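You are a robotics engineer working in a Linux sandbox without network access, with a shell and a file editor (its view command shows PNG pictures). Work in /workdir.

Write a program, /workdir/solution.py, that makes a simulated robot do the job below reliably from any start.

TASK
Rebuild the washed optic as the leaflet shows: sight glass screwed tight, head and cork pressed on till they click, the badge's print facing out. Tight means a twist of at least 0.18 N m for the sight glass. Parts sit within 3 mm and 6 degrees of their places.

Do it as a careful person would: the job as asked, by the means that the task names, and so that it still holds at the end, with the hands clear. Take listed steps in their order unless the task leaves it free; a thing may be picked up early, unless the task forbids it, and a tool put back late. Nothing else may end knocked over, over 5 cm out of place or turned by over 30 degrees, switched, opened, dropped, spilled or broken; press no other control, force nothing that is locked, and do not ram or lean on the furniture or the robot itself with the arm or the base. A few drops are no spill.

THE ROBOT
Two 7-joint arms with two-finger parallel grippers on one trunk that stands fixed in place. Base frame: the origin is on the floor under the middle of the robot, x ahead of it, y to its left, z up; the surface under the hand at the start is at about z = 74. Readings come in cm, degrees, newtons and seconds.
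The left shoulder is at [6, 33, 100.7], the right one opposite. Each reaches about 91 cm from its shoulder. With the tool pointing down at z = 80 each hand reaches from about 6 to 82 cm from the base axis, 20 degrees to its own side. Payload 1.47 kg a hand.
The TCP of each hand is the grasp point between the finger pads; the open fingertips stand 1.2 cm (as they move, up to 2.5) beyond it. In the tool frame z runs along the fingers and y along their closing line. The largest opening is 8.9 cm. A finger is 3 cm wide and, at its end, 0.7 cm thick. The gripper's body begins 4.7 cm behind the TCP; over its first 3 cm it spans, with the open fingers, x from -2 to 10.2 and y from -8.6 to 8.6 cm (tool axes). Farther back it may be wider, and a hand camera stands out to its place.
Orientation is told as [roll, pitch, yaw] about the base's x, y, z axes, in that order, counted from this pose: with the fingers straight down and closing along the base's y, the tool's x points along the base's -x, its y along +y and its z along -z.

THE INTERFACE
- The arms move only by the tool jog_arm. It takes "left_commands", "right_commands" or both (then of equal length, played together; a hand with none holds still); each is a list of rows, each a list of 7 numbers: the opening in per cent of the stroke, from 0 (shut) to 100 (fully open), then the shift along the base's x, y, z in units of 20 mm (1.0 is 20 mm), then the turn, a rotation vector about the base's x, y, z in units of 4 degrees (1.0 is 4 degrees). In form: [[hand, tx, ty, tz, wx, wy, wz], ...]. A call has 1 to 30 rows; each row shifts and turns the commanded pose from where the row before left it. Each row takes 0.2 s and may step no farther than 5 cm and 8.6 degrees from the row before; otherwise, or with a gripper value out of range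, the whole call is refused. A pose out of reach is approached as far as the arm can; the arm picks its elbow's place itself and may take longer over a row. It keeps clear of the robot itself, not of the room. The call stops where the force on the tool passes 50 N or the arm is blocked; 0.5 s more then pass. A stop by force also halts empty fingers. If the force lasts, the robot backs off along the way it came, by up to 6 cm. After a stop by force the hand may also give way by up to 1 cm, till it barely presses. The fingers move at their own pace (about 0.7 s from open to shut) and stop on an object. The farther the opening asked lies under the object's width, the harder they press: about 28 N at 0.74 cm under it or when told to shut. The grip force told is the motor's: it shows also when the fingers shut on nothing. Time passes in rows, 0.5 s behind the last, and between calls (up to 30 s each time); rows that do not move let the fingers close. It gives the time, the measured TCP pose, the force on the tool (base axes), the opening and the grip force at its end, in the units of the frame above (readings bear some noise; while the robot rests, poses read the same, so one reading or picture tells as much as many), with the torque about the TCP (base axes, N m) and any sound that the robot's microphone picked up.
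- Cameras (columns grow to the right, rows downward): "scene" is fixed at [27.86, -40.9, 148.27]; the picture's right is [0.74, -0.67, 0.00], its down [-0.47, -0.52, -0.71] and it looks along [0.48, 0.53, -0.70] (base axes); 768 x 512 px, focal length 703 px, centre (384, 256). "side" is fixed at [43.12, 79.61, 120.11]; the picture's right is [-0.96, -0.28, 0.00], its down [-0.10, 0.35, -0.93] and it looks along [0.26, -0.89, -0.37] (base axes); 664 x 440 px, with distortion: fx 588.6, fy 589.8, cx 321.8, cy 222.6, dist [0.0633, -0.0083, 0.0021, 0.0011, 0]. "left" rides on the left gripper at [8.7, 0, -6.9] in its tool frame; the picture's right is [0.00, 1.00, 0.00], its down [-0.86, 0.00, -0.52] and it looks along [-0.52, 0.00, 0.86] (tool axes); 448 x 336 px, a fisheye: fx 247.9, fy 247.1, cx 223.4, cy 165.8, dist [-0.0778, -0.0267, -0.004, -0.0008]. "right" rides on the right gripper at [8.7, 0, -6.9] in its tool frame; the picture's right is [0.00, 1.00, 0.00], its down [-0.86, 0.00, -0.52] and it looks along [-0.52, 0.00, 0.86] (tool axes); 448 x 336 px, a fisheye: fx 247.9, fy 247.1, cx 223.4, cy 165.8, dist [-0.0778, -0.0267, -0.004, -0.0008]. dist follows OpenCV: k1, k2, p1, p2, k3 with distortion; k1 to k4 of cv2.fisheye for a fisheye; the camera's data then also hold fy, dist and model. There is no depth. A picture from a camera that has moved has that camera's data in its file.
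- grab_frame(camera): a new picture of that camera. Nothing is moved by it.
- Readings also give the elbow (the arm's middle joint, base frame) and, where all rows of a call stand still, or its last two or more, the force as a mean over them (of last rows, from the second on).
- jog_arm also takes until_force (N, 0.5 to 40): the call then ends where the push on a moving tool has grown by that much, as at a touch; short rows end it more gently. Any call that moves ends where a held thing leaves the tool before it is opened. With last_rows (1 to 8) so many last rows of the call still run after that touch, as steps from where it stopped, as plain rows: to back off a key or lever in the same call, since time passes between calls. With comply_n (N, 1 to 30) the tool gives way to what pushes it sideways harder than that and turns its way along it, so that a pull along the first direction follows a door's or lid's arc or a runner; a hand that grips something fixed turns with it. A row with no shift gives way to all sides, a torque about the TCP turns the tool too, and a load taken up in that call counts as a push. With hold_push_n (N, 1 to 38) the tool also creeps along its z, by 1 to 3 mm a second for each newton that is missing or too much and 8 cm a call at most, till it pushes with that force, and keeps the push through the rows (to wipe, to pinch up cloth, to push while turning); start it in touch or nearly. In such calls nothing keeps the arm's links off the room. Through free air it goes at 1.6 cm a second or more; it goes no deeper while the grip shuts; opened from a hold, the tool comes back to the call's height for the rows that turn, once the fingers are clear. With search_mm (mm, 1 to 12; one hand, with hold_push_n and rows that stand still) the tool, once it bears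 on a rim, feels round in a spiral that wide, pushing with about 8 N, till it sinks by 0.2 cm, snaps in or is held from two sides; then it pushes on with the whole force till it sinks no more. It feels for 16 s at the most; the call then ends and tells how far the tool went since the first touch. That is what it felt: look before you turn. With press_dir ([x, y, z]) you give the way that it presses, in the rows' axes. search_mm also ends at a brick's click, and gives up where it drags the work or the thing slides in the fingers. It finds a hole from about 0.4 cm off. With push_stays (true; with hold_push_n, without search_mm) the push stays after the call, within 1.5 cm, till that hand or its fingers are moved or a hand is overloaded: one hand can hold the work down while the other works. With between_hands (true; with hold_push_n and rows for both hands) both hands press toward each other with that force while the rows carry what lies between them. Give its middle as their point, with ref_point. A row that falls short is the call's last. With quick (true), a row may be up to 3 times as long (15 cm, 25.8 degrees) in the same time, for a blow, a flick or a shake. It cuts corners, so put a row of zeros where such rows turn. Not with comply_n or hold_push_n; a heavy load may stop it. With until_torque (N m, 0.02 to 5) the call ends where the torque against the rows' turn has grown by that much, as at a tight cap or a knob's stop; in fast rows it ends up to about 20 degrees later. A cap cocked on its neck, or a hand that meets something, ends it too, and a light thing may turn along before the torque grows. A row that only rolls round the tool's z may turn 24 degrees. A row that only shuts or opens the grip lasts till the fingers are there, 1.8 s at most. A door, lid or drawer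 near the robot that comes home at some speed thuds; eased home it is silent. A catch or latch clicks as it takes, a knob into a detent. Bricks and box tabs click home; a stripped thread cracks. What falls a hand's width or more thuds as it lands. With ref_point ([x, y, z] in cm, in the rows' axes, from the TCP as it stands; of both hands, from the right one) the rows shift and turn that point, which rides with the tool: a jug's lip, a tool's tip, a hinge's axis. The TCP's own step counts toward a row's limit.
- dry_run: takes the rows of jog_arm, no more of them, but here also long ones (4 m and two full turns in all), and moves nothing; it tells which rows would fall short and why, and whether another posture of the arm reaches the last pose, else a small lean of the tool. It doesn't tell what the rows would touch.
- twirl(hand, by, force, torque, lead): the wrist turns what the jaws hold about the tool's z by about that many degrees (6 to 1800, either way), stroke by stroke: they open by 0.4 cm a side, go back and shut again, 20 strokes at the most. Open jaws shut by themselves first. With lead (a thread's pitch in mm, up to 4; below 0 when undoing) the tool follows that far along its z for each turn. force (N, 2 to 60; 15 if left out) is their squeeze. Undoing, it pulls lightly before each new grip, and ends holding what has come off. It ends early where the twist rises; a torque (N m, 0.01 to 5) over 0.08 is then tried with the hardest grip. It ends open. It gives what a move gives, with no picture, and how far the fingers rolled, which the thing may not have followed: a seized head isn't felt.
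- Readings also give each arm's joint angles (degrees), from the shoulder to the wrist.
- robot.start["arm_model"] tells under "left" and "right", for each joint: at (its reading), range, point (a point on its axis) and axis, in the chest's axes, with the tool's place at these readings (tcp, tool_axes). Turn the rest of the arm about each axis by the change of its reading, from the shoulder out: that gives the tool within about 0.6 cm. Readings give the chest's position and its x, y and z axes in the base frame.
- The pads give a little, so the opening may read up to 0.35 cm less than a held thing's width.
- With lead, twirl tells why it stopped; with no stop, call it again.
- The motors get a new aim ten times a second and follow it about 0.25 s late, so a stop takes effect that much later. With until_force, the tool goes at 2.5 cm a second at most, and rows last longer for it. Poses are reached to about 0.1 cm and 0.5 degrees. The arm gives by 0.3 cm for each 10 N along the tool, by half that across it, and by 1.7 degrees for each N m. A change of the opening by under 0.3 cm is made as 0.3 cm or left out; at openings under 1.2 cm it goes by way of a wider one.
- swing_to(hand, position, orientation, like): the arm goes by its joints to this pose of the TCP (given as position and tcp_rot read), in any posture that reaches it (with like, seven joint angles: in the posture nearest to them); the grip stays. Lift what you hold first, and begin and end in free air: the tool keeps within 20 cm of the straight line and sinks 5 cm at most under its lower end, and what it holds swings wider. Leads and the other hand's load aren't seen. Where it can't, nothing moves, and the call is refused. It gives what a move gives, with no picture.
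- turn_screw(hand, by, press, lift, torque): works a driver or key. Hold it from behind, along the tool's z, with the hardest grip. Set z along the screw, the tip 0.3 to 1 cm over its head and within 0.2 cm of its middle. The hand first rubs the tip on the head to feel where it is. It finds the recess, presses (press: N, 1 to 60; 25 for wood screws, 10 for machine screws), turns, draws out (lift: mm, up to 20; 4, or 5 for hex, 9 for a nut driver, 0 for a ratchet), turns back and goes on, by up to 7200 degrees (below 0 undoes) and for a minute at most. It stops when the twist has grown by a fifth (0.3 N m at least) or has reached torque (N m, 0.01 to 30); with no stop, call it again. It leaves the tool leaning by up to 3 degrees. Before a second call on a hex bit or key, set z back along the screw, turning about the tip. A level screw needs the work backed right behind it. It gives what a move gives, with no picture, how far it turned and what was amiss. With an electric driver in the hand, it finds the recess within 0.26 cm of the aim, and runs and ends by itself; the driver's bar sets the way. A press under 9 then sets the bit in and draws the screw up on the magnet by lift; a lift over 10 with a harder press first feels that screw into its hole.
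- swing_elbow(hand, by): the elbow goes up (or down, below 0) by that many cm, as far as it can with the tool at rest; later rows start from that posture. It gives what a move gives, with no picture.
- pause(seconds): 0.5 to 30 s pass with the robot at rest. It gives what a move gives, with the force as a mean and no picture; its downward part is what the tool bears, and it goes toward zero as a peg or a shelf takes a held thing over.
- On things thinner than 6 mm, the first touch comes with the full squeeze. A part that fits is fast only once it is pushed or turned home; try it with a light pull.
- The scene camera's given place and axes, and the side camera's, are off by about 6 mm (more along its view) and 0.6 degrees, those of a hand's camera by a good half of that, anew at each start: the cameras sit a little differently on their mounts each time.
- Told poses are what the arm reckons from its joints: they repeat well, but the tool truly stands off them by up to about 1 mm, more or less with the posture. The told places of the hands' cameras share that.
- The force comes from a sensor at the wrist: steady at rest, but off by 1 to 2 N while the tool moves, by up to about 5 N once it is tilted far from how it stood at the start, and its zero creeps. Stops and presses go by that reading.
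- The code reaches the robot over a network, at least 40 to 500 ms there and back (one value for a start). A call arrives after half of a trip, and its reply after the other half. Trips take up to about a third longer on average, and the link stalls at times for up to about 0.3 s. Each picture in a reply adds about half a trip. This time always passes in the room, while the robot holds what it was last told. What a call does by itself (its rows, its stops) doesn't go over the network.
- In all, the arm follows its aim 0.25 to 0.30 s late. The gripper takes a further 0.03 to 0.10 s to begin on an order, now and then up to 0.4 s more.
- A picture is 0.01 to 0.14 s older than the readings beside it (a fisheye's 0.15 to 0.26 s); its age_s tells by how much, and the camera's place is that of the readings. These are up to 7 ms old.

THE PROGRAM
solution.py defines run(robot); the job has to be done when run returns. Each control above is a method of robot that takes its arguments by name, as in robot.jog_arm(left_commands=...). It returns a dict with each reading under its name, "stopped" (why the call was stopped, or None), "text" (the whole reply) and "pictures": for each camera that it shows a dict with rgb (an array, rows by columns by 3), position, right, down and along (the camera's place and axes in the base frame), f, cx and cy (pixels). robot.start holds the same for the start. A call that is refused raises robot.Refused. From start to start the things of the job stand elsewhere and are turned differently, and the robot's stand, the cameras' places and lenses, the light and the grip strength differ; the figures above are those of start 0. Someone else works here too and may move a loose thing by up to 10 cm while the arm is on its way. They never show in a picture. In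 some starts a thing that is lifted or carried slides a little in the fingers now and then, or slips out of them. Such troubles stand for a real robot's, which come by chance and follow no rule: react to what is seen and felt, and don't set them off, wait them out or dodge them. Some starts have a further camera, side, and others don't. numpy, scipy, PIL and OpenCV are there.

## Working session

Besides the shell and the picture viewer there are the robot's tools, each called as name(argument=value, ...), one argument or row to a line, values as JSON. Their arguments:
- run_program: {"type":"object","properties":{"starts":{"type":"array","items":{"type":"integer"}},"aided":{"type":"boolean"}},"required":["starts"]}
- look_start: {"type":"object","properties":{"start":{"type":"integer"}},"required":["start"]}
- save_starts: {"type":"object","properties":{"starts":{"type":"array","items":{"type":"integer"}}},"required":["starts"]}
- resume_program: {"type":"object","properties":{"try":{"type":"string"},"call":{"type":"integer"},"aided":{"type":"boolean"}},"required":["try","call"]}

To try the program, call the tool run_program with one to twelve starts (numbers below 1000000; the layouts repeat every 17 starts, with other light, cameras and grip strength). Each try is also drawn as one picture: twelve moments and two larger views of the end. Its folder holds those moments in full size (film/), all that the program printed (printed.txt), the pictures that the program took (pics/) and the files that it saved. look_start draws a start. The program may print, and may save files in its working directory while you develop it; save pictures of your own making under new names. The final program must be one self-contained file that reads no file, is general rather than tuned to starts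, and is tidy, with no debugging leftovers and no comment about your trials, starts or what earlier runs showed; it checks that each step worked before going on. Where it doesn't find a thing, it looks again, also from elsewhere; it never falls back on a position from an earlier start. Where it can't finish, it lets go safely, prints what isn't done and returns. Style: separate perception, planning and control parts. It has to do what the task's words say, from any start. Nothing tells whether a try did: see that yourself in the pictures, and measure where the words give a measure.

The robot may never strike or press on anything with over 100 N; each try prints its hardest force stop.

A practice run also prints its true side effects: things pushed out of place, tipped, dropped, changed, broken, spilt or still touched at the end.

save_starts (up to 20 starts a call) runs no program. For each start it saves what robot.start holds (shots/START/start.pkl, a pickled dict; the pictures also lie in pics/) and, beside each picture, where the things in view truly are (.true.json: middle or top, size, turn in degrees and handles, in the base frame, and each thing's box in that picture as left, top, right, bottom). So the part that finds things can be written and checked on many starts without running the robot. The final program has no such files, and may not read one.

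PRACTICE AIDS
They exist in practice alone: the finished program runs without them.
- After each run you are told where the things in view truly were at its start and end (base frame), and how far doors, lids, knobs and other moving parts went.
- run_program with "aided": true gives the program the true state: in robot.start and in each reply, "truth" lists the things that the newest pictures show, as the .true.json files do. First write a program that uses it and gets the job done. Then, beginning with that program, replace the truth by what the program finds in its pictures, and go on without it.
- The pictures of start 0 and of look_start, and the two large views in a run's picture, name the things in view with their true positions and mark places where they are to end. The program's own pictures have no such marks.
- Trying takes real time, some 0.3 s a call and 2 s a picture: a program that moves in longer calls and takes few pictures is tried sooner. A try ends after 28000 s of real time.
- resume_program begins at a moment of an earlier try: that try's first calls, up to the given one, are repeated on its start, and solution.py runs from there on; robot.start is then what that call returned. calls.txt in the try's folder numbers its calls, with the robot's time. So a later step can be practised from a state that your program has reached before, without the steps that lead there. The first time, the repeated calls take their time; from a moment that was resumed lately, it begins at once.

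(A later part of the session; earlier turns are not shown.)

View /workdir/v/a.png

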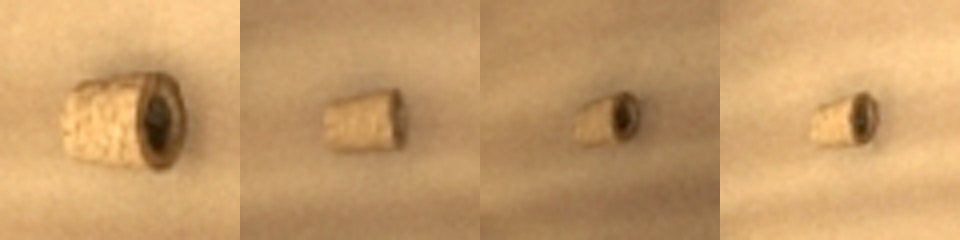

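```bash
cd /workdir && ls && wc -l src/* && cat mk.sh && cat src/a_head.py src/b_solids.py src/b_shapes.py
```

```text
__pycache__
dev.py
ed.py
ex.py
ex_full.py
exlib.py
fit1.py
geo.py
lg.sh
mk.sh
pics
runs
shots
show.py
solution.py
spy.py
src
src_bak3
src_bak4
start0
t1.py
t10.py
t11.py
t2.py
t3.py
t4.py
t5.py
t6.py
t7.py
t8.py
t9.py
tail.py
tools.py
v
x_press.py
x_ring.py
   54 src/a_head.py
  108 src/b_shapes.py
  143 src/b_solids.py
  238 src/c_view.py
  196 src/c_world.py
  252 src/d_plan.py
  135 src/e_control.py
  432 src/f_job.py
 1558 total
#!/bin/bash
# mk.sh dev [extra line] | final
cd /workdir
S="src/a_head.py src/b_solids.py src/b_shapes.py src/c_view.py src/c_world.py src/d_plan.py src/e_control.py src/f_job.py"
if [ "$1" = final ]; then cat $S > solution.py; else cat $S spy.py tail.py > solution.py; echo "$2" >> solution.py; fi
python -m py_compile solution.py && wc -l solution.py
"""Rebuild the spirit optic on its stand as the leaflet shows.

The file has four parts: the shapes of the things, perception (pictures to
places), planning (places to poses) and control (poses to moves), and then the
job, which takes the leaflet's steps in their order and checks each of them.
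Lengths are in cm, angles in degrees and forces in newtons, in the base frame.
"""
from dataclasses import dataclass, field, replace
from itertools import combinations, product

import cv2
import numpy as np
from scipy import ndimage
from scipy.spatial import cKDTree
from scipy.spatial.transform import Rotation

UP = np.array([0.0, 0.0, 1.0])


class Trouble(Exception):
    """The job cannot be carried on."""


class Mishap(Trouble):
    """A step went amiss and may be begun again."""


def heading(degrees):
    """The level unit vector that points this way."""
    return np.array([np.cos(np.radians(degrees)), np.sin(np.radians(degrees)), 0.0])


def bearing(vector):
    return np.degrees(np.arctan2(vector[1], vector[0]))


def turned(rotation_vector):
    return Rotation.from_rotvec(rotation_vector, degrees=True).as_matrix()


def at_height(point, z):
    return np.array([point[0], point[1], z])


def level_distance(a, b):
    return float(np.hypot(a[0] - b[0], a[1] - b[1]))


def tilt_of(axis):
    """The level rotation vector that takes the vertical to this upward axis."""
    across = np.cross(UP, axis)
    size = np.linalg.norm(across)
    return across / max(size, 1e-9) * np.degrees(np.arctan2(size, axis[2]))


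# --------------------------------------------------------------------------
# Shapes
# --------------------------------------------------------------------------

@dataclass(frozen=True)
class Cone:
    """An upright cylinder or cut cone, with a bore if one is given."""
    radii: tuple
    heights: tuple
    side: str
    top: str
    bore: float = 0.0
    at: tuple = (0.0, 0.0)
    inside: str = "hole"

    @property
    def bounds(self):
        reach = max(self.radii)
        return (np.array([self.at[0] - reach, self.at[1] - reach, self.heights[0]]),
                np.array([self.at[0] + reach, self.at[1] + reach, self.heights[1]]))

    def shifted(self, x, y, z):
        return replace(self, at=(self.at[0] + x, self.at[1] + y), heights=tuple(np.add(self.heights, z)))

    def hits(self, origin, rays):
        """For each face: how far the rays go to it, which of them meet it, and its paint."""
        x, y, z = origin - [*self.at, 0.0]
        u, v, w = rays.T
        low, high = self.heights
        slope = (self.radii[1] - self.radii[0]) / (high - low)
        walls = [(self.radii[0] + slope * (z - low), slope, -1.0, self.side)]
        if self.bore:
            walls.append((self.bore, 0.0, 1.0, self.inside))
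        for radius, slope, sign, paint in walls:
            a = u * u + v * v - (slope * w) ** 2
            b = x * u + y * v - radius * slope * w
            far = (sign * np.sqrt(b * b - a * (x * x + y * y - radius * radius)) - b) / a
            yield far, (z + far * w > low) & (z + far * w < high), paint
        for radius, height in zip(self.radii, self.heights):
            far = (height - z) / w
            out = np.hypot(x + far * u, y + far * v)
            yield far, (out < radius) & (out >= self.bore), self.top


@dataclass(frozen=True)
class Box:
    x: tuple
    y: tuple
    heights: tuple
    side: str
    top: str

    @property
    def bounds(self):
        return np.sort([self.x, self.y, self.heights]).T

    def shifted(self, x, y, z):
        return replace(self, x=tuple(np.add(self.x, x)), y=tuple(np.add(self.y, y)),
                       heights=tuple(np.add(self.heights, z)))

    def hits(self, origin, rays):
        first, second = ((corner - origin)[:, None] / rays.T for corner in self.bounds)
        enter = np.minimum(first, second)
        far = enter.max(axis=0)
        met = far < np.maximum(first, second).min(axis=0)
        yield far, met & (enter[2] < far), self.side
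        yield far, met & (enter[2] == far), self.top


def rod(radius, low, high, side, top=None, **more):
    return Cone((radius, radius), (low, high), side, top or side, **more)


@dataclass(frozen=True)
class Body:
    """A shape (a tuple of solids) at a place."""
    shape: tuple
    position: np.ndarray
    matrix: np.ndarray = field(default_factory=lambda: np.eye(3))

    @property
    def axis(self):
        return self.matrix[:, 2]

    @property
    def yaw(self):
        return bearing(self.matrix[:, 0])

    @property
    def lean(self):
        return np.linalg.norm(tilt_of(self.axis))

    def to_base(self, points):
        return self.position + np.asarray(points) @ self.matrix.T

    def to_own(self, points):
        return (np.asarray(points) - self.position) @ self.matrix

    def moved(self, shift=(0.0, 0.0, 0.0), turn=(0.0, 0.0, 0.0)):
        return Body(self.shape, self.position + shift, turned(turn) @ self.matrix)

    def corners(self):
        return self.to_base([corner for solid in self.shape
                             for corner in product(*zip(*solid.bounds))])

    def skin(self, cell=0.5):
        """Points on the top of each solid, about one cell apart."""
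        points = []
        for solid in self.shape:
            low, high = solid.bounds
            spans = (np.linspace(a, b, int((b - a) / cell) + 2) for a, b in zip(low[:2], high[:2]))
            top = np.array(list(product(*spans, [high[2]])))
            if isinstance(solid, Cone):
                top = top[np.linalg.norm(top[:, :2] - solid.at, axis=1) < max(solid.radii) + 0.15]
            points.extend(top)
        return self.to_base(points)

    def distance(self, points):
        """How far the nearest of these points is from the boxes around the solids; below 0 inside."""
        points = self.to_own(points)
        nearest = np.inf
        for low, high in (solid.bounds for solid in self.shape):
            out = np.maximum(low - points, points - high)
            gaps = np.linalg.norm(out.clip(min=0.0), axis=1) + out.max(axis=1).clip(max=0.0)
            nearest = gaps.min(initial=nearest)
        return nearest

    def cast(self, origin, rays):
        """How far each ray goes to this body (inf for a miss) and the paint that it meets."""
        origin, rays = self.to_own(origin), rays @ self.matrix
        depth, paints = np.full(len(rays), np.inf), np.zeros(len(rays), int)
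        for solid in self.shape:
            low, high = solid.bounds
            middle = (low + high) / 2 - origin
            limit = middle @ middle - np.sum((high - low) ** 2) / 4
            near = np.flatnonzero(rays @ middle > (np.sqrt(limit) if limit > 0 else -np.inf))
            with np.errstate(invalid="ignore", divide="ignore"):
                for far, met, paint in solid.hits(origin, rays[near]):
                    met &= (far > 0) & (far < depth[near])
                    depth[near[met]], paints[near[met]] = far[met], PAINT_NUMBER[paint]
        return depth, paints



# Colours as shares of the red, green and blue of the bare bar top.
PAINTS = {
    "bar": (1.0, 1.0, 1.0), "hole": (0.05, 0.05, 0.05), "finger": (0.2, 0.2, 0.22),
    "board": (1.0, 0.93, 0.85), "board side": (0.54, 0.42, 0.26), "shaded board": (0.8, 0.74, 0.68),
    "green": (0.35, 0.47, 0.59), "green side": (0.16, 0.2, 0.17),
    "grey": (0.33, 0.38, 0.51), "grey side": (0.24, 0.22, 0.18),
    "steel": (0.95, 1.12, 1.5), "steel side": (0.55, 0.55, 0.55), "coil": (0.62, 0.7, 0.88),
    "white": (1.03, 1.25, 1.68), "white side": (0.72, 0.74, 0.84),
    "red": (0.85, 0.39, 0.43), "red side": (0.42, 0.15, 0.09),
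    "cork": (1.19, 1.12, 1.0), "cork side": (0.75, 0.62, 0.43), "bore": (0.36, 0.27, 0.13),
    "veiled": (0.52, 0.52, 0.6), "pane": (0.82, 0.85, 0.92), "dimmed": (0.74, 0.74, 0.78),
    "shaded grey": (0.24, 0.26, 0.32), "print": (0.6, 0.57, 0.33),
}
PAINT_NUMBER = {name: number for number, name in enumerate(PAINTS)}
COLOURS = np.array(list(PAINTS.values()), np.float32)

# The stand, about the axis of its cup, with the badge's slot towards -x.
RIM, FLOOR, SLOT_X, SLOT_TOP, SLOT_FLOOR = 8.5, 7.5, -4.62, 7.2, 6.0
STAND = (
    Box((-4.0, 6.5), (-5.0, 5.0), (0.0, 0.65), "green side", "green"),
    *(rod(0.33, 0.65, 0.8, "steel", at=at) for at in product((-3.05, 5.5), (-4.02, 4.02))),
    Box((4.3, 5.4), (-1.0, 1.0), (0.65, 7.0), "green side", "green"),
    Box((2.2, 4.3), (-1.0, 1.0), (6.0, 7.0), "green side", "green"),
    rod(2.4, 6.0, FLOOR, "grey side", "grey", bore=0.43),
    rod(0.6, 6.0, 6.2, "hole"),
    rod(2.4, FLOOR, RIM, "grey side", "grey", bore=1.91),
    Box((-4.05, -2.2), (-0.56, 0.56), (5.6, 6.1), "grey side", "grey"),
    Box((-5.2, -4.05), (-2.25, 2.25), (5.6, SLOT_TOP), "grey side", "grey"),
    Box((SLOT_X - 0.21, SLOT_X + 0.21), (-1.9, 1.9), (SLOT_TOP, SLOT_TOP + 0.01), "hole", "hole"),
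)

# The tray, about the post that the ring lies on.
TRAY_TOP, POST_TOP, POST_RADIUS = 2.2, 3.0, 1.53
TRAY = (
    Box((-2.82, 8.36), (-8.33, 2.83), (0.0, TRAY_TOP), "board side", "board"),
    rod(POST_RADIUS, TRAY_TOP, POST_TOP, "board side", "board"),
    *(rod(0.3, TRAY_TOP, TRAY_TOP + 0.15, "steel", at=at) for at in ((-2.2, 2.1), (7.65, -7.7))),
)

# The parts, each about the middle of its foot. The badge's print faces -x.
RING_SHAPE = (rod(1.8, 0.0, 0.5, "red side", "red", bore=1.35, inside="red side"),)
SPINDLE_SHAPE = (rod(0.3, 0.0, 7.6, "steel side", "steel"), rod(0.8, 3.2, 3.7, "white side", "white"))
SPRING_SHAPE = (rod(0.6, 0.0, 3.0, "coil"),)
GLASS_SHAPE = (rod(1.58, 0.0, 0.01, "dimmed"),
               rod(1.78, 0.0, 0.55, "grey side", bore=1.58, inside="grey side"),
               rod(2.0, 0.55, 1.27, "grey side", "veiled", bore=1.58, inside="grey side"),
               rod(1.8, 4.19, 4.2, "pane", bore=1.52, inside="pane"))
HEAD_SHAPE = (rod(2.17, 0.0, 1.1, "grey side"), Cone((2.17, 1.65), (1.1, 1.5), "shaded grey", "grey"),
              Cone((1.65, 0.57), (1.5, 1.85), "grey", "grey"), rod(0.57, 1.85, 4.37, "steel side", "steel"))
CORK_SHAPE = (Cone((1.1, 0.94), (0.0, 2.4), "cork side", "cork", bore=0.6, inside="bore"),)
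BADGE_SHAPE = (Box((-0.15, -0.14), (-1.8, 1.8), (0.0, 3.4), "print", "grey side"),
               Box((-0.14, 0.15), (-1.8, 1.8), (0.0, 3.4), "grey side", "grey side"))

TASTER_RADIUS, TASTER_HEIGHT = 2.45, 7.0


@dataclass(frozen=True)
class Part:
    name: str
    shape: tuple
    seat: tuple         # of its foot on the stand
    mouth: float        # how high on the stand its foot first meets what it goes into
    hold: float         # how high above its foot the TCP takes it
    gap: float          # the opening that clears it
    squeeze: float      # the opening asked to hold it
    width: float        # the opening read while it is held
    loose_like: float   # the least likeness in a close picture where it is loose
    seated_like: float  # and where it is seated
    nest: tuple = None  # of its foot on the tray, if it is kept there


RING = Part("sealing ring", RING_SHAPE, seat=(0.0, 0.0, FLOOR + 0.05), mouth=RIM, nest=(0.0, 0.0, POST_TOP),
            hold=2.5, gap=4.6, squeeze=1.6, width=1.9, loose_like=0.62, seated_like=0.6)
SPINDLE = Part("valve spindle", SPINDLE_SHAPE, seat=(0.0, 0.0, 4.3), mouth=FLOOR, nest=(5.8, -5.8, 0.5),
               hold=8.1, gap=2.5, squeeze=0.0, width=0.6, loose_like=0.5, seated_like=0.45)
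SPRING = Part("spring", SPRING_SHAPE, seat=(0.0, 0.0, 8.0), mouth=11.9, nest=(0.0, -5.8, TRAY_TOP),
              hold=4.0, gap=2.5, squeeze=0.6, width=1.2, loose_like=0.3, seated_like=0.23)
GLASS = Part("sight glass", GLASS_SHAPE, seat=(0.0, 0.0, 8.0), mouth=RIM,
             hold=4.6, gap=5.5, squeeze=2.8, width=3.55, loose_like=0.38, seated_like=0.15)
HEAD = Part("head", HEAD_SHAPE, seat=(0.0, 0.0, 11.5), mouth=12.2,
            hold=4.7, gap=3.0, squeeze=0.0, width=1.15, loose_like=0.42, seated_like=0.33)
CORK = Part("cork", CORK_SHAPE, seat=(0.0, 0.0, 13.2), mouth=15.9,
            hold=3.4, gap=3.6, squeeze=1.0, width=2.0, loose_like=0.6, seated_like=0.2)
BADGE = Part("badge", BADGE_SHAPE, seat=(SLOT_X, 0.0, SLOT_FLOOR), mouth=SLOT_TOP, nest=(5.8, -0.2, 0.5),
             hold=4.5, gap=5.0, squeeze=2.8, width=3.6, loose_like=0.55, seated_like=0.4)
PARTS = (RING, SPINDLE, SPRING, GLASS, HEAD, CORK, BADGE)
FULL_TRAY = TRAY + tuple(solid.shifted(*part.nest) for part in (SPINDLE, SPRING, BADGE) for solid in part.shape)

STROKE = 8.9
CAMERA = Box((2.0, 10.4), (-2.5, 2.5), (-12.0, -4.7), "finger", "finger")


def fingertip(width):
    """How far the fingertips stand beyond the TCP at this opening."""
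    return float(np.interp(width, (0.0, 2.0, 4.0, 6.0, 7.5, STROKE), (2.46, 2.52, 2.42, 2.12, 1.75, 1.23)))


def gripper(width):
    """The fingers, their links and the gripper's body, in the tool frame."""
    tip, half = fingertip(width), width / 2
    fingers = ((1.5, 0.0, 0.7, 0.0, 2.3), (1.6, 0.1, 1.6, 2.3, 4.2), (1.8, 0.1, 3.7, 4.2, 7.2))
    return (*(Box((-wide, wide), (sign * (half + inner), sign * (half + outer)),
                  (tip - back, tip - front), "finger", "finger")
              for wide, inner, outer, front, back in fingers for sign in (-1, 1)),
            Box((-2.0, 2.0), (-max(6.0, half + 4.2), max(6.0, half + 4.2)), (-7.7, -4.7), "finger", "finger"),
            Box((-4.0, 4.0), (-6.0, 6.0), (-22.0, -7.7), "finger", "finger"))
```

```bash
cd /workdir && cat src/c_view.py src/c_world.py
```

```text
# --------------------------------------------------------------------------
# Perception
# --------------------------------------------------------------------------

BLUR = 1.1  # of the hand cameras, in pixels


def smooth(image, sigma):
    return cv2.GaussianBlur(image, (0, 0), sigma, borderType=cv2.BORDER_REPLICATE)


def tones_of(colours):
    """Colours on a scale on which shadows and glints count for little."""
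    tones = np.log(colours + np.float32(0.1))
    return tones - np.float32(0.65) * tones.mean(axis=-1, keepdims=True)


class Lens:
    """A hand's fisheye camera, and how far it sits off its told place (cm and degrees)."""

    def __init__(self, picture):
        self.focal = np.array([picture["f"], picture["fy"]])
        self.centre = np.array([picture["cx"], picture["cy"]])
        self.terms = np.append(np.asarray(picture["dist"])[::-1], 1.0)
        self.mount = np.zeros(6)
        height, width = picture["rgb"].shape[:2]
        pixels = np.stack(np.meshgrid(np.arange(width), np.arange(height)), axis=-1)
        jitter = np.random.default_rng(0).uniform(0.0, 0.5, pixels.shape)
        self.rays = self.rays_of(pixels)
        self.samples = np.stack([self.rays_of(pixels + jitter - 0.5), self.rays_of(pixels + jitter)], axis=2)
        self.lit = self.rays[..., 2] > np.cos(np.radians(54.0))

    def bent(self, angle):
        return angle * np.polyval(self.terms, angle * angle)

    def rays_of(self, pixels):
        flat = (pixels - self.centre) / self.focal
        radius = np.maximum(np.linalg.norm(flat, axis=-1, keepdims=True), 1e-9)
        angles = np.linspace(0.0, 1.25, 500)
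        angle = np.interp(radius, self.bent(angles), angles)
        return np.concatenate([flat / radius * np.sin(angle), np.cos(angle)], axis=-1)

    def pixels_of(self, points):
        radius = np.maximum(np.linalg.norm(points[..., :2], axis=-1, keepdims=True), 1e-9)
        angle = np.minimum(np.arctan2(radius, points[..., 2:]), 1.25)
        return self.centre + self.focal * points[..., :2] / radius * self.bent(angle)


class View:
    """A picture of a hand camera, in colours relative to the bar top."""

    def __init__(self, picture, lens, pose, width):
        self.lens, self.pose = lens, pose
        self.told_place = np.array(picture["position"], float)
        self.told_axes = np.array([picture["right"], picture["down"], picture["along"]]).T
        self.hand = Body(gripper(width), pose.position, pose.matrix)
        place, axes = self.frame()
        coarse = lens.rays[::2, ::2]
        hidden = np.isfinite(self.hand.cast(place, coarse.reshape(-1, 3) @ axes.T)[0])
        hidden = cv2.resize(hidden.reshape(coarse.shape[:2]).astype(np.uint8), lens.lit.shape[::-1])
        hidden[-34:] = 1
        self.open = lens.lit & (hidden == 0)
        self.clear = ndimage.binary_erosion(self.open, iterations=8)
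        rgb = np.asarray(picture["rgb"], np.float32)
        warmth = rgb[..., 0] + rgb[..., 1] - 2 * rgb[..., 2]
        wood = self.clear & (warmth > np.median(warmth[self.clear]))
        self.image = rgb / np.median(rgb[wood], axis=0)
        self.tones = tones_of(self.image)

    def frame(self, mount=None):
        mount = self.lens.mount if mount is None else mount
        return self.told_place + self.told_axes @ mount[:3], self.told_axes @ turned(mount[3:])

    def project(self, points, mount=None):
        place, axes = self.frame(mount)
        return self.lens.pixels_of((points - place) @ axes)

    def sample(self, layer, points):
        """What this layer of the picture holds at these points; 0 where they are not in clear view."""
        pixels = np.moveaxis(self.project(points), -1, 0)[::-1]
        return ndimage.map_coordinates(np.float32(layer * self.clear), pixels, order=1)

    def shows(self, points):
        return self.sample(1.0, points) > 0.5

    def bare(self):
        """Where the picture shows the bar top itself."""
        red, green, blue = np.moveaxis(np.log(smooth(self.image, 1.0) + 0.02), -1, 0)
        wood = (np.abs(blue - red) < 0.22) & (np.abs(green - red) < 0.1) & (green > np.log(0.5))
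        return ndimage.binary_erosion(wood, iterations=2)

    def lines(self):
        """How much each pixel is part of a thin dark line."""
        brightness = np.log(self.image + np.float32(0.1)).mean(axis=2)
        return np.clip(10.0 * cv2.morphologyEx(brightness, cv2.MORPH_BLACKHAT, np.ones((5, 5))), 0.0, 1.0)


class Sketch:
    """What a body would look like in a view, within a window of the picture around it."""

    def __init__(self, view, body, hiders=(), ground="bar", mount=None):
        self.view = view
        place, axes = view.frame(mount)
        outline = view.project(body.corners(), mount)
        size = view.open.shape[::-1]
        left, top = np.clip(outline.min(axis=0).astype(int) - 7, 0, np.subtract(size, 2))
        right, bottom = np.clip(outline.max(axis=0).astype(int) + 8, [left + 2, top + 2], size)
        self.window = np.s_[top:bottom, left:right]
        samples = view.lens.samples[self.window]
        depth, paints = body.cast(place, samples.reshape(-1, 3) @ axes.T)
        paints = np.where(np.isfinite(depth), paints, -1).reshape(samples.shape[:3])
        used = np.unique(paints)
        self.cover = np.stack([(paints == paint).mean(axis=2, dtype=np.float32) for paint in used])
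        self.colours = COLOURS[np.where(used < 0, PAINT_NUMBER[ground], used)]
        depth = np.minimum(depth, 1e3).reshape(paints.shape).min(axis=2).astype(np.float32)
        self.near = cv2.erode(depth, cv2.getStructuringElement(cv2.MORPH_ELLIPSE, (9, 9))) < 1e3
        depth = np.minimum(cv2.erode(depth, np.ones((5, 5))), np.where(
            depth < 1e3, depth, cv2.erode(depth, np.ones((9, 9)))))
        rays = view.lens.rays[self.window] @ axes.T
        self.points = body.to_own(place + rays * depth[..., None])
        self.valid = view.open[self.window].copy()
        for hider in hiders:
            self.valid[self.near] &= hider.cast(place, rays[self.near])[0] > depth[self.near]
        self.valid = ndimage.binary_erosion(self.valid, border_value=1)

    def template(self):
        return tones_of(smooth(np.einsum("khw,kc->hwc", self.cover, self.colours), BLUR))

    def likeness(self):
        """How well the picture shows this body here: 1 at best, about 0 for anything else."""
        used = self.near & self.valid
        if used.sum() < max(20, 0.3 * self.near.sum()):
            return np.nan
        drawn, seen = (tones[used] - tones[used].mean()
                       for tones in (self.template(), self.view.tones[self.window]))
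        return float(2 * np.sum(drawn * seen) / (np.sum(drawn ** 2) + np.sum(seen ** 2)))

    def likeness_map(self, reach):
        """The likeness for every shift of the body by up to this many pixels."""
        rows, columns = self.window
        around = np.s_[rows.start:rows.stop + 2 * reach, columns.start:columns.stop + 2 * reach]
        seen = np.pad(self.view.tones, ((reach, reach), (reach, reach), (0, 0)), mode="edge")[around]
        used = np.repeat((self.near & self.valid)[..., None], 3, axis=2).astype(np.float32)
        drawn = self.template()
        drawn = (drawn - np.sum(drawn * used) / used.sum()) * used
        total = lambda image, kernel: cv2.matchTemplate(image, kernel, cv2.TM_CCORR)
        spread = total(seen * seen, used) - total(seen, used) ** 2 / used.sum()
        return 2 * total(seen, drawn) / (spread + np.sum(drawn ** 2) + 1e-6)

    def misfit(self, blur):
        """Near the body: its points, the drawing's gradient and what the picture has more."""
        image = self.view.image[self.window]
        image = smooth(image, blur) if blur else image
        cover = np.stack([smooth(layer, np.hypot(BLUR, blur)) for layer in self.cover])[..., None]
        colours = self.colours[:, None, None, :] * np.ones_like(cover)
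        valid = self.valid[..., None].astype(np.float32)
        for width in (41, 17, 11, 11):
            rest = np.concatenate([image - np.sum(cover * colours, axis=0), np.ones_like(valid)], axis=2)
            for share, colour in zip(cover, colours):
                local = cv2.blur(cv2.blur(rest * share * valid, (width, width)), (5, 5))
                colour += local[..., :3] / (local[..., 3:] + 0.01)
        drawn = np.sum(cover * colours, axis=0)
        gradient = np.stack([np.sum(np.gradient(cover, axis=axis) * colours, axis=0) for axis in (2, 1)], axis=-1)
        scale = 1.0 / (0.2 + drawn.mean(axis=2, keepdims=True).clip(0.0))
        used = self.near & self.valid
        return self.points[used], (gradient * scale[..., None])[used], ((image - drawn) * scale)[used]


def refine(views, build, spread, hiders=(), ground="bar", blurs=(2.5, 1.2, 0.0)):
    """Find the values, near zero by about spread, for which build(values) fits the views best.

    build gives the body and the camera's mount, or None for the mount as it is known.
    """
    spread = np.asarray(spread, float)
    values = np.zeros(len(spread))
    for blur in blurs:
        for _ in range(5):
            normal, pull = np.diag(spread ** -2), -values * spread ** -2
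            body, mount = build(values)
            nudged = [build(values + nudge) for nudge in np.diag(0.01 * spread)]
            flows = []
            for view in views:
                sketch = Sketch(view, body, hiders, ground, mount)
                if not np.any(sketch.near & sketch.valid):
                    continue
                points, gradient, rest = sketch.misfit(blur)
                pixels = view.project(body.to_base(points), mount)
                flow = np.stack([view.project(other.to_base(points), its_mount) - pixels
                                 for other, its_mount in nudged], axis=-1) / (0.01 * spread)
                slopes = -gradient @ flow
                weights = 12.0 / (1.0 + np.mean(rest ** 2, axis=1) / 0.12 ** 2)
                normal += np.einsum("p,pck,pcl->kl", weights, slopes, slopes, optimize=True)
                pull += np.einsum("p,pck,pc->k", weights, slopes, rest, optimize=True)
                flows.append(flow)
            step = 1.3 * np.linalg.solve(normal, pull)
            travel = max([np.sqrt(np.mean((flow @ step) ** 2)) for flow in flows], default=0.0)
            values = values + step * min(1.0, (1.0 + blur) / max(travel, 1e-9))
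            if travel < 0.04 + 0.1 * blur:
                break
    return values


def likeness(views, body, hiders=(), ground="bar"):
    """The body's mean likeness in the views that show it, or 0."""
    scores = np.array([Sketch(view, body, hiders, ground).likeness() for view in views])
    return float(np.nanmean(scores)) if np.isfinite(scores).any() else 0.0


def scan(views, body, half, hiders=(), ground="bar", tile=6.0):
    """The best level shifts of a body, by up to half in x and y, as (likeness, body), best first."""
    cell = 0.15
    count = int(round(min(tile, 2 * min(half)) / cell))
    tiles = np.ceil(2 * np.asarray(half) / cell / count - 0.01).astype(int)
    shifts = np.stack(np.meshgrid(*((np.arange(n * count) - (n * count - 1) / 2) * cell for n in tiles),
                                  [0.0], indexing="ij"), axis=-1)[:, :, 0]
    middle = body.corners().mean(axis=0)
    scores = np.full((len(views), *shifts.shape[:2]), np.nan, np.float32)
    for view, score in zip(views, scores):
        shown = view.shows(middle + shifts)
        for i, j in product(*map(range, tiles)):
            part = np.s_[i * count:(i + 1) * count, j * count:(j + 1) * count]
            if shown[part].mean() < 0.1:
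                continue
            options = shifts[part][shown[part]]
            anchor = options[np.argmin(np.linalg.norm(options - options.mean(axis=0), axis=1))]
            sketch = Sketch(view, body.moved(anchor), hiders, ground)
            if np.isnan(sketch.likeness()):
                continue
            flow = view.project(middle + options) - view.project(middle + anchor)
            reach = int(np.abs(flow).max()) + 2
            score[part][shown[part]] = ndimage.map_coordinates(
                sketch.likeness_map(reach), flow.T[::-1] + reach, order=1)
    mean = np.nansum(scores, axis=0) / (np.isfinite(scores).sum(axis=0) + 0.25 * (len(views) > 1) + 1e-6)
    peaks = np.argwhere((mean == ndimage.maximum_filter(mean, size=11)) & (mean > 0.05))
    found = [(float(mean[i, j]), body.moved(shifts[i, j])) for i, j in peaks]
    return sorted(found, key=lambda pair: -pair[0])



def locate(views, body, hiders=(), ground="bar", spread=(0.5, 0.5, 0.0, 0.0, 0.0, 0.0)):
    """Fit a body to the views by its shifts and turns that have a spread; give (likeness, body)."""
    free = np.eye(6)[:, np.nonzero(spread)[0]]
    placed = lambda values: body.moved(*np.split(free @ values, 2))
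    values = refine(views, lambda values: (placed(values), None), spread @ free, hiders, ground)
    return likeness(views, placed(values), hiders, ground), placed(values)


def best_of(found, least):
    """The most likely body of these (likeness, body), if it is likely enough."""
    score, body = max(found, key=lambda pair: pair[0], default=(0.0, None))
    return body if score > least else None


BAR_LEVEL = 74.0
BAR_MIDDLE, BAR_HALF = (62.0, 0.0), (28.0, 40.0)  # the stretch of the bar that the arms can work on
SWEEP = (16.0, 28.0)
MOUNT_SPREAD = (0.35, 0.35, 0.35, 0.4, 0.4, 0.4)
CLUTTER_HEIGHT = 24.0  # taken for what no camera sees over


def bar_grid(cell, z):
    spans = (np.arange(middle - half - 4.0, middle + half + 4.0, cell)
             for middle, half in zip(BAR_MIDDLE, BAR_HALF))
    return np.stack(np.meshgrid(*spans, [z], indexing="ij"), axis=-1)[:, :, 0]


def find_tasters(views, level):
    """The clear tasting glasses, known by the thin dark circles of their lips."""
    cell = 0.15
    points = bar_grid(cell, level + TASTER_HEIGHT)
    radii = np.hypot(*np.mgrid[-22:23, -22:23]) * cell

    def around(layer, radius):
        circle = np.float32(np.abs(radii - radius) < 0.13)
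        return cv2.filter2D(layer, -1, circle / circle.sum())

    score, count = 0.0, 0.5
    for view in views:
        lines = view.sample(view.lines(), points)
        score += around(lines, TASTER_RADIUS) - np.maximum(around(lines, TASTER_RADIUS - 0.7),
                                                           around(lines, TASTER_RADIUS + 0.7))
        count += around(view.sample(1.0, points), TASTER_RADIUS)
    score /= count
    lips = points[(score == ndimage.maximum_filter(score, size=25)) & (score > 0.2)]
    return [Body((rod(TASTER_RADIUS, 0.0, TASTER_HEIGHT, "pane"),), at_height(lip, level)) for lip in lips]


def carve(views, level):
    """The tops of whatever stands on the bar: a place is free above where the bar is seen past it."""
    tops = bar_grid(0.7, level + CLUTTER_HEIGHT).reshape(-1, 3)
    for view in views:
        bare = view.bare()
        for z in level + np.arange(CLUTTER_HEIGHT):
            higher = np.flatnonzero(tops[:, 2] > z)
            tops[higher[view.sample(bare, tops[higher] * [1, 1, 0] + z * UP) > 0.5], 2] = z
    return tops[tops[:, 2] > level]


class Scene:
    """What is known of the stand, the tray, the parts and all else on the bar."""

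    def __init__(self):
        self.level = BAR_LEVEL
        self.stand = self.tray = None
        self.loose, self.fitted = {}, []
        self.clutter = np.zeros((0, 3))

    def seat(self, part):
        return Body(part.shape, self.stand.to_base(part.seat), self.stand.matrix)

    def nest(self, part):
        return Body(part.shape, self.tray.to_base(part.nest), self.tray.matrix)

    def at_seat(self, part):
        return part in self.loose and np.allclose(self.loose[part].position, self.seat(part).position)

    def fixtures(self):
        return [body for body in (self.stand, self.tray) if body] + [self.seat(part) for part in self.fitted]

    def bodies(self, but=None):
        return self.fixtures() + [body for part, body in self.loose.items() if part is not but]

    def obstacles(self, but=None):
        """Points on the tops of all things but this part."""
        return np.vstack([self.clutter, *(body.skin() for body in self.bodies(but))])

    def top(self, but=None):
        """The height above which things can be carried across."""
        return max(self.level + 10.0, *(body.corners()[:, 2].max() for body in self.bodies(but)))

    def ground(self, body):
        """The paint that shows behind a body."""
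        if body.position[2] < self.level + 0.25:
            return "bar"
        return "grey" if level_distance(body.position, self.stand.position) < 6.0 else "shaded board"

    def find_fixture(self, views, shape, near, least):
        """The stand or the tray, however it is turned, within an arm's sweep of this place, or None."""
        seek = lambda body, half: scan(views, body, half, self.fixtures(), tile=8.0)
        for yaw in sorted(range(-150, 181, 30), key=abs):
            rough = best_of(seek(Body(shape, at_height(near, self.level), turned(yaw * UP)), SWEEP), least)
            if rough:
                turns = [pair for turn in (-30.0, -15.0, 0.0, 15.0, 30.0)
                         for pair in seek(rough.moved(turn=turn * UP), (4.0, 4.0))]
                return best_of(turns, least) or rough
        return None

    def centre_stand(self, views):
        """Place the stand and a camera's mount roughly: in views from all round, the mount's error cancels."""
        found = [best_of(scan([view], self.stand, (2.0, 2.0)), 0.0) or self.stand for view in views]
        self.stand = replace(self.stand, position=np.mean([body.position for body in found], axis=0))
        views[0].lens.mount[:3] += np.mean([(self.stand.position - body.position) @ view.told_axes
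                                            for view, body in zip(views, found)], axis=0)

    def calibrate(self, views, spread):
        """Fit the mount of one camera together with the stand's x, y and yaw."""
        stand, mount = self.stand, views[0].lens.mount
        placed = lambda values: stand.moved(at_height(values, 0.0), values[2] * UP)
        values = refine(views, lambda values: (placed(values), mount + values[3:]),
                        [*np.maximum(spread, 0.001), *MOUNT_SPREAD], blurs=(3.0, 1.5, 0.0))
        self.stand, views[0].lens.mount = placed(values), mount + values[3:]

    def seen_level(self, view):
        """The height of the bar, if the camera sits at its told height on the hand."""
        return self.level - (view.frame()[0] - view.told_place)[2]

    def set_level(self, level, view):
        """Take the height of the bar as felt: pictures cannot tell it from that of the camera."""
        rise = (level - self.level) * UP
        view.lens.mount[:3] += rise @ view.told_axes
        self.stand, self.tray, self.level = self.stand.moved(rise), self.tray.moved(rise), level

    def read_tray(self, views):
        """Fit the tray closely, see which way the badge's print faces in it, and tell whether it is the tray."""
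        tray = replace(self.tray, shape=FULL_TRAY)
        tray = best_of(scan(views, tray, (2.0, 2.0), [self.stand]), 0.0) or tray
        score, tray = locate(views, tray, [self.stand], spread=(0.7, 0.7, 0.0, 0.0, 0.0, 4.0))
        self.tray = replace(tray, shape=TRAY)
        self.loose.update((part, self.nest(part)) for part in PARTS if part.nest)
        self.loose[BADGE] = max((self.nest(BADGE).moved(turn=yaw * UP) for yaw in (0.0, 180.0)),
                                key=lambda badge: likeness(views, badge, [self.tray], "shaded board"))
        return score > 0.3

    def find_standing(self, views, parts):
        """Share out the places on the bar that look like these parts among them; give those found."""
        middle = at_height(BAR_MIDDLE, self.level)
        options = [[(score, body) for score, body in
                    scan(views, Body(part.shape, middle), BAR_HALF, self.fixtures(), tile=8.0)[:4]
                    if score > 0.45] + [(0.0, None)] for part in parts]
        apart = lambda choice: all(level_distance(a.position, b.position) > 2.0
                                   for (_, a), (_, b) in combinations(choice, 2) if a and b)
        best = max(filter(apart, product(*options)), key=lambda choice: sum(score for score, _ in choice))
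        found = {part: body for part, (_, body) in zip(parts, best) if body}
        self.loose.update(found)
        return list(found)

    def map_clutter(self, views):
        """Note all that stands about, apart from the things whose shapes are known."""
        tops = carve(views, self.level)
        known = cKDTree(np.vstack([body.skin() for body in self.bodies()])[:, :2])
        tops = tops[known.query(tops[:, :2])[0] > 1.5]
        self.clutter = np.vstack([tops, *(taster.skin() for taster in find_tasters(views, self.level))])

    def spot(self, views, part, reach):
        """The part as close views show it within reach of its last place, or None."""
        last, hiders = self.loose[part], self.fixtures()
        ground = self.ground(last)
        others = [body for other, body in self.loose.items() if other is not part]
        for _, body in scan(views, last, (reach, reach), hiders, ground, tile=4.0)[:3]:
            if any(level_distance(body.position, other.position) < 1.5 for other in others):
                continue
            if part is not SPRING:  # whose glinting wire has no steady edges
                _, body = locate(views, body, hiders, ground)
            elif level_distance(body.position, last.position) < 0.5:
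                body = last
            if (likeness(views[-1:], body, hiders, ground) or likeness(views, body, hiders, ground)) > part.loose_like:
                return body
        return None

    def spot_ring(self, views, reach):
        """The ring, lying flat or askew on anything within reach of its last place, or None."""
        last = self.loose[RING].position
        best = lambda bodies, reach: sorted(
            (pair for body in bodies for pair in scan(views, body, (reach, reach), (), "shaded board")[:1]),
            key=lambda pair: -pair[0])[:3]
        levels = self.level + np.arange(0.0, RIM + 0.6, 0.75)
        flat = best_of(best((Body(RING.shape, at_height(last, level)) for level in levels), reach), 0.2)
        if flat is None:
            return None
        guesses = [flat] + [flat.moved(turn=20.0 * heading(way)) for way in range(0, 360, 45)]
        fits = [locate(views, body, self.fixtures(), self.ground(body), (0.5, 0.5, 0.5, 12.0, 12.0, 0.0))
                for _, body in best(guesses, 1.0)]
        return best_of(fits, RING.loose_like)
```

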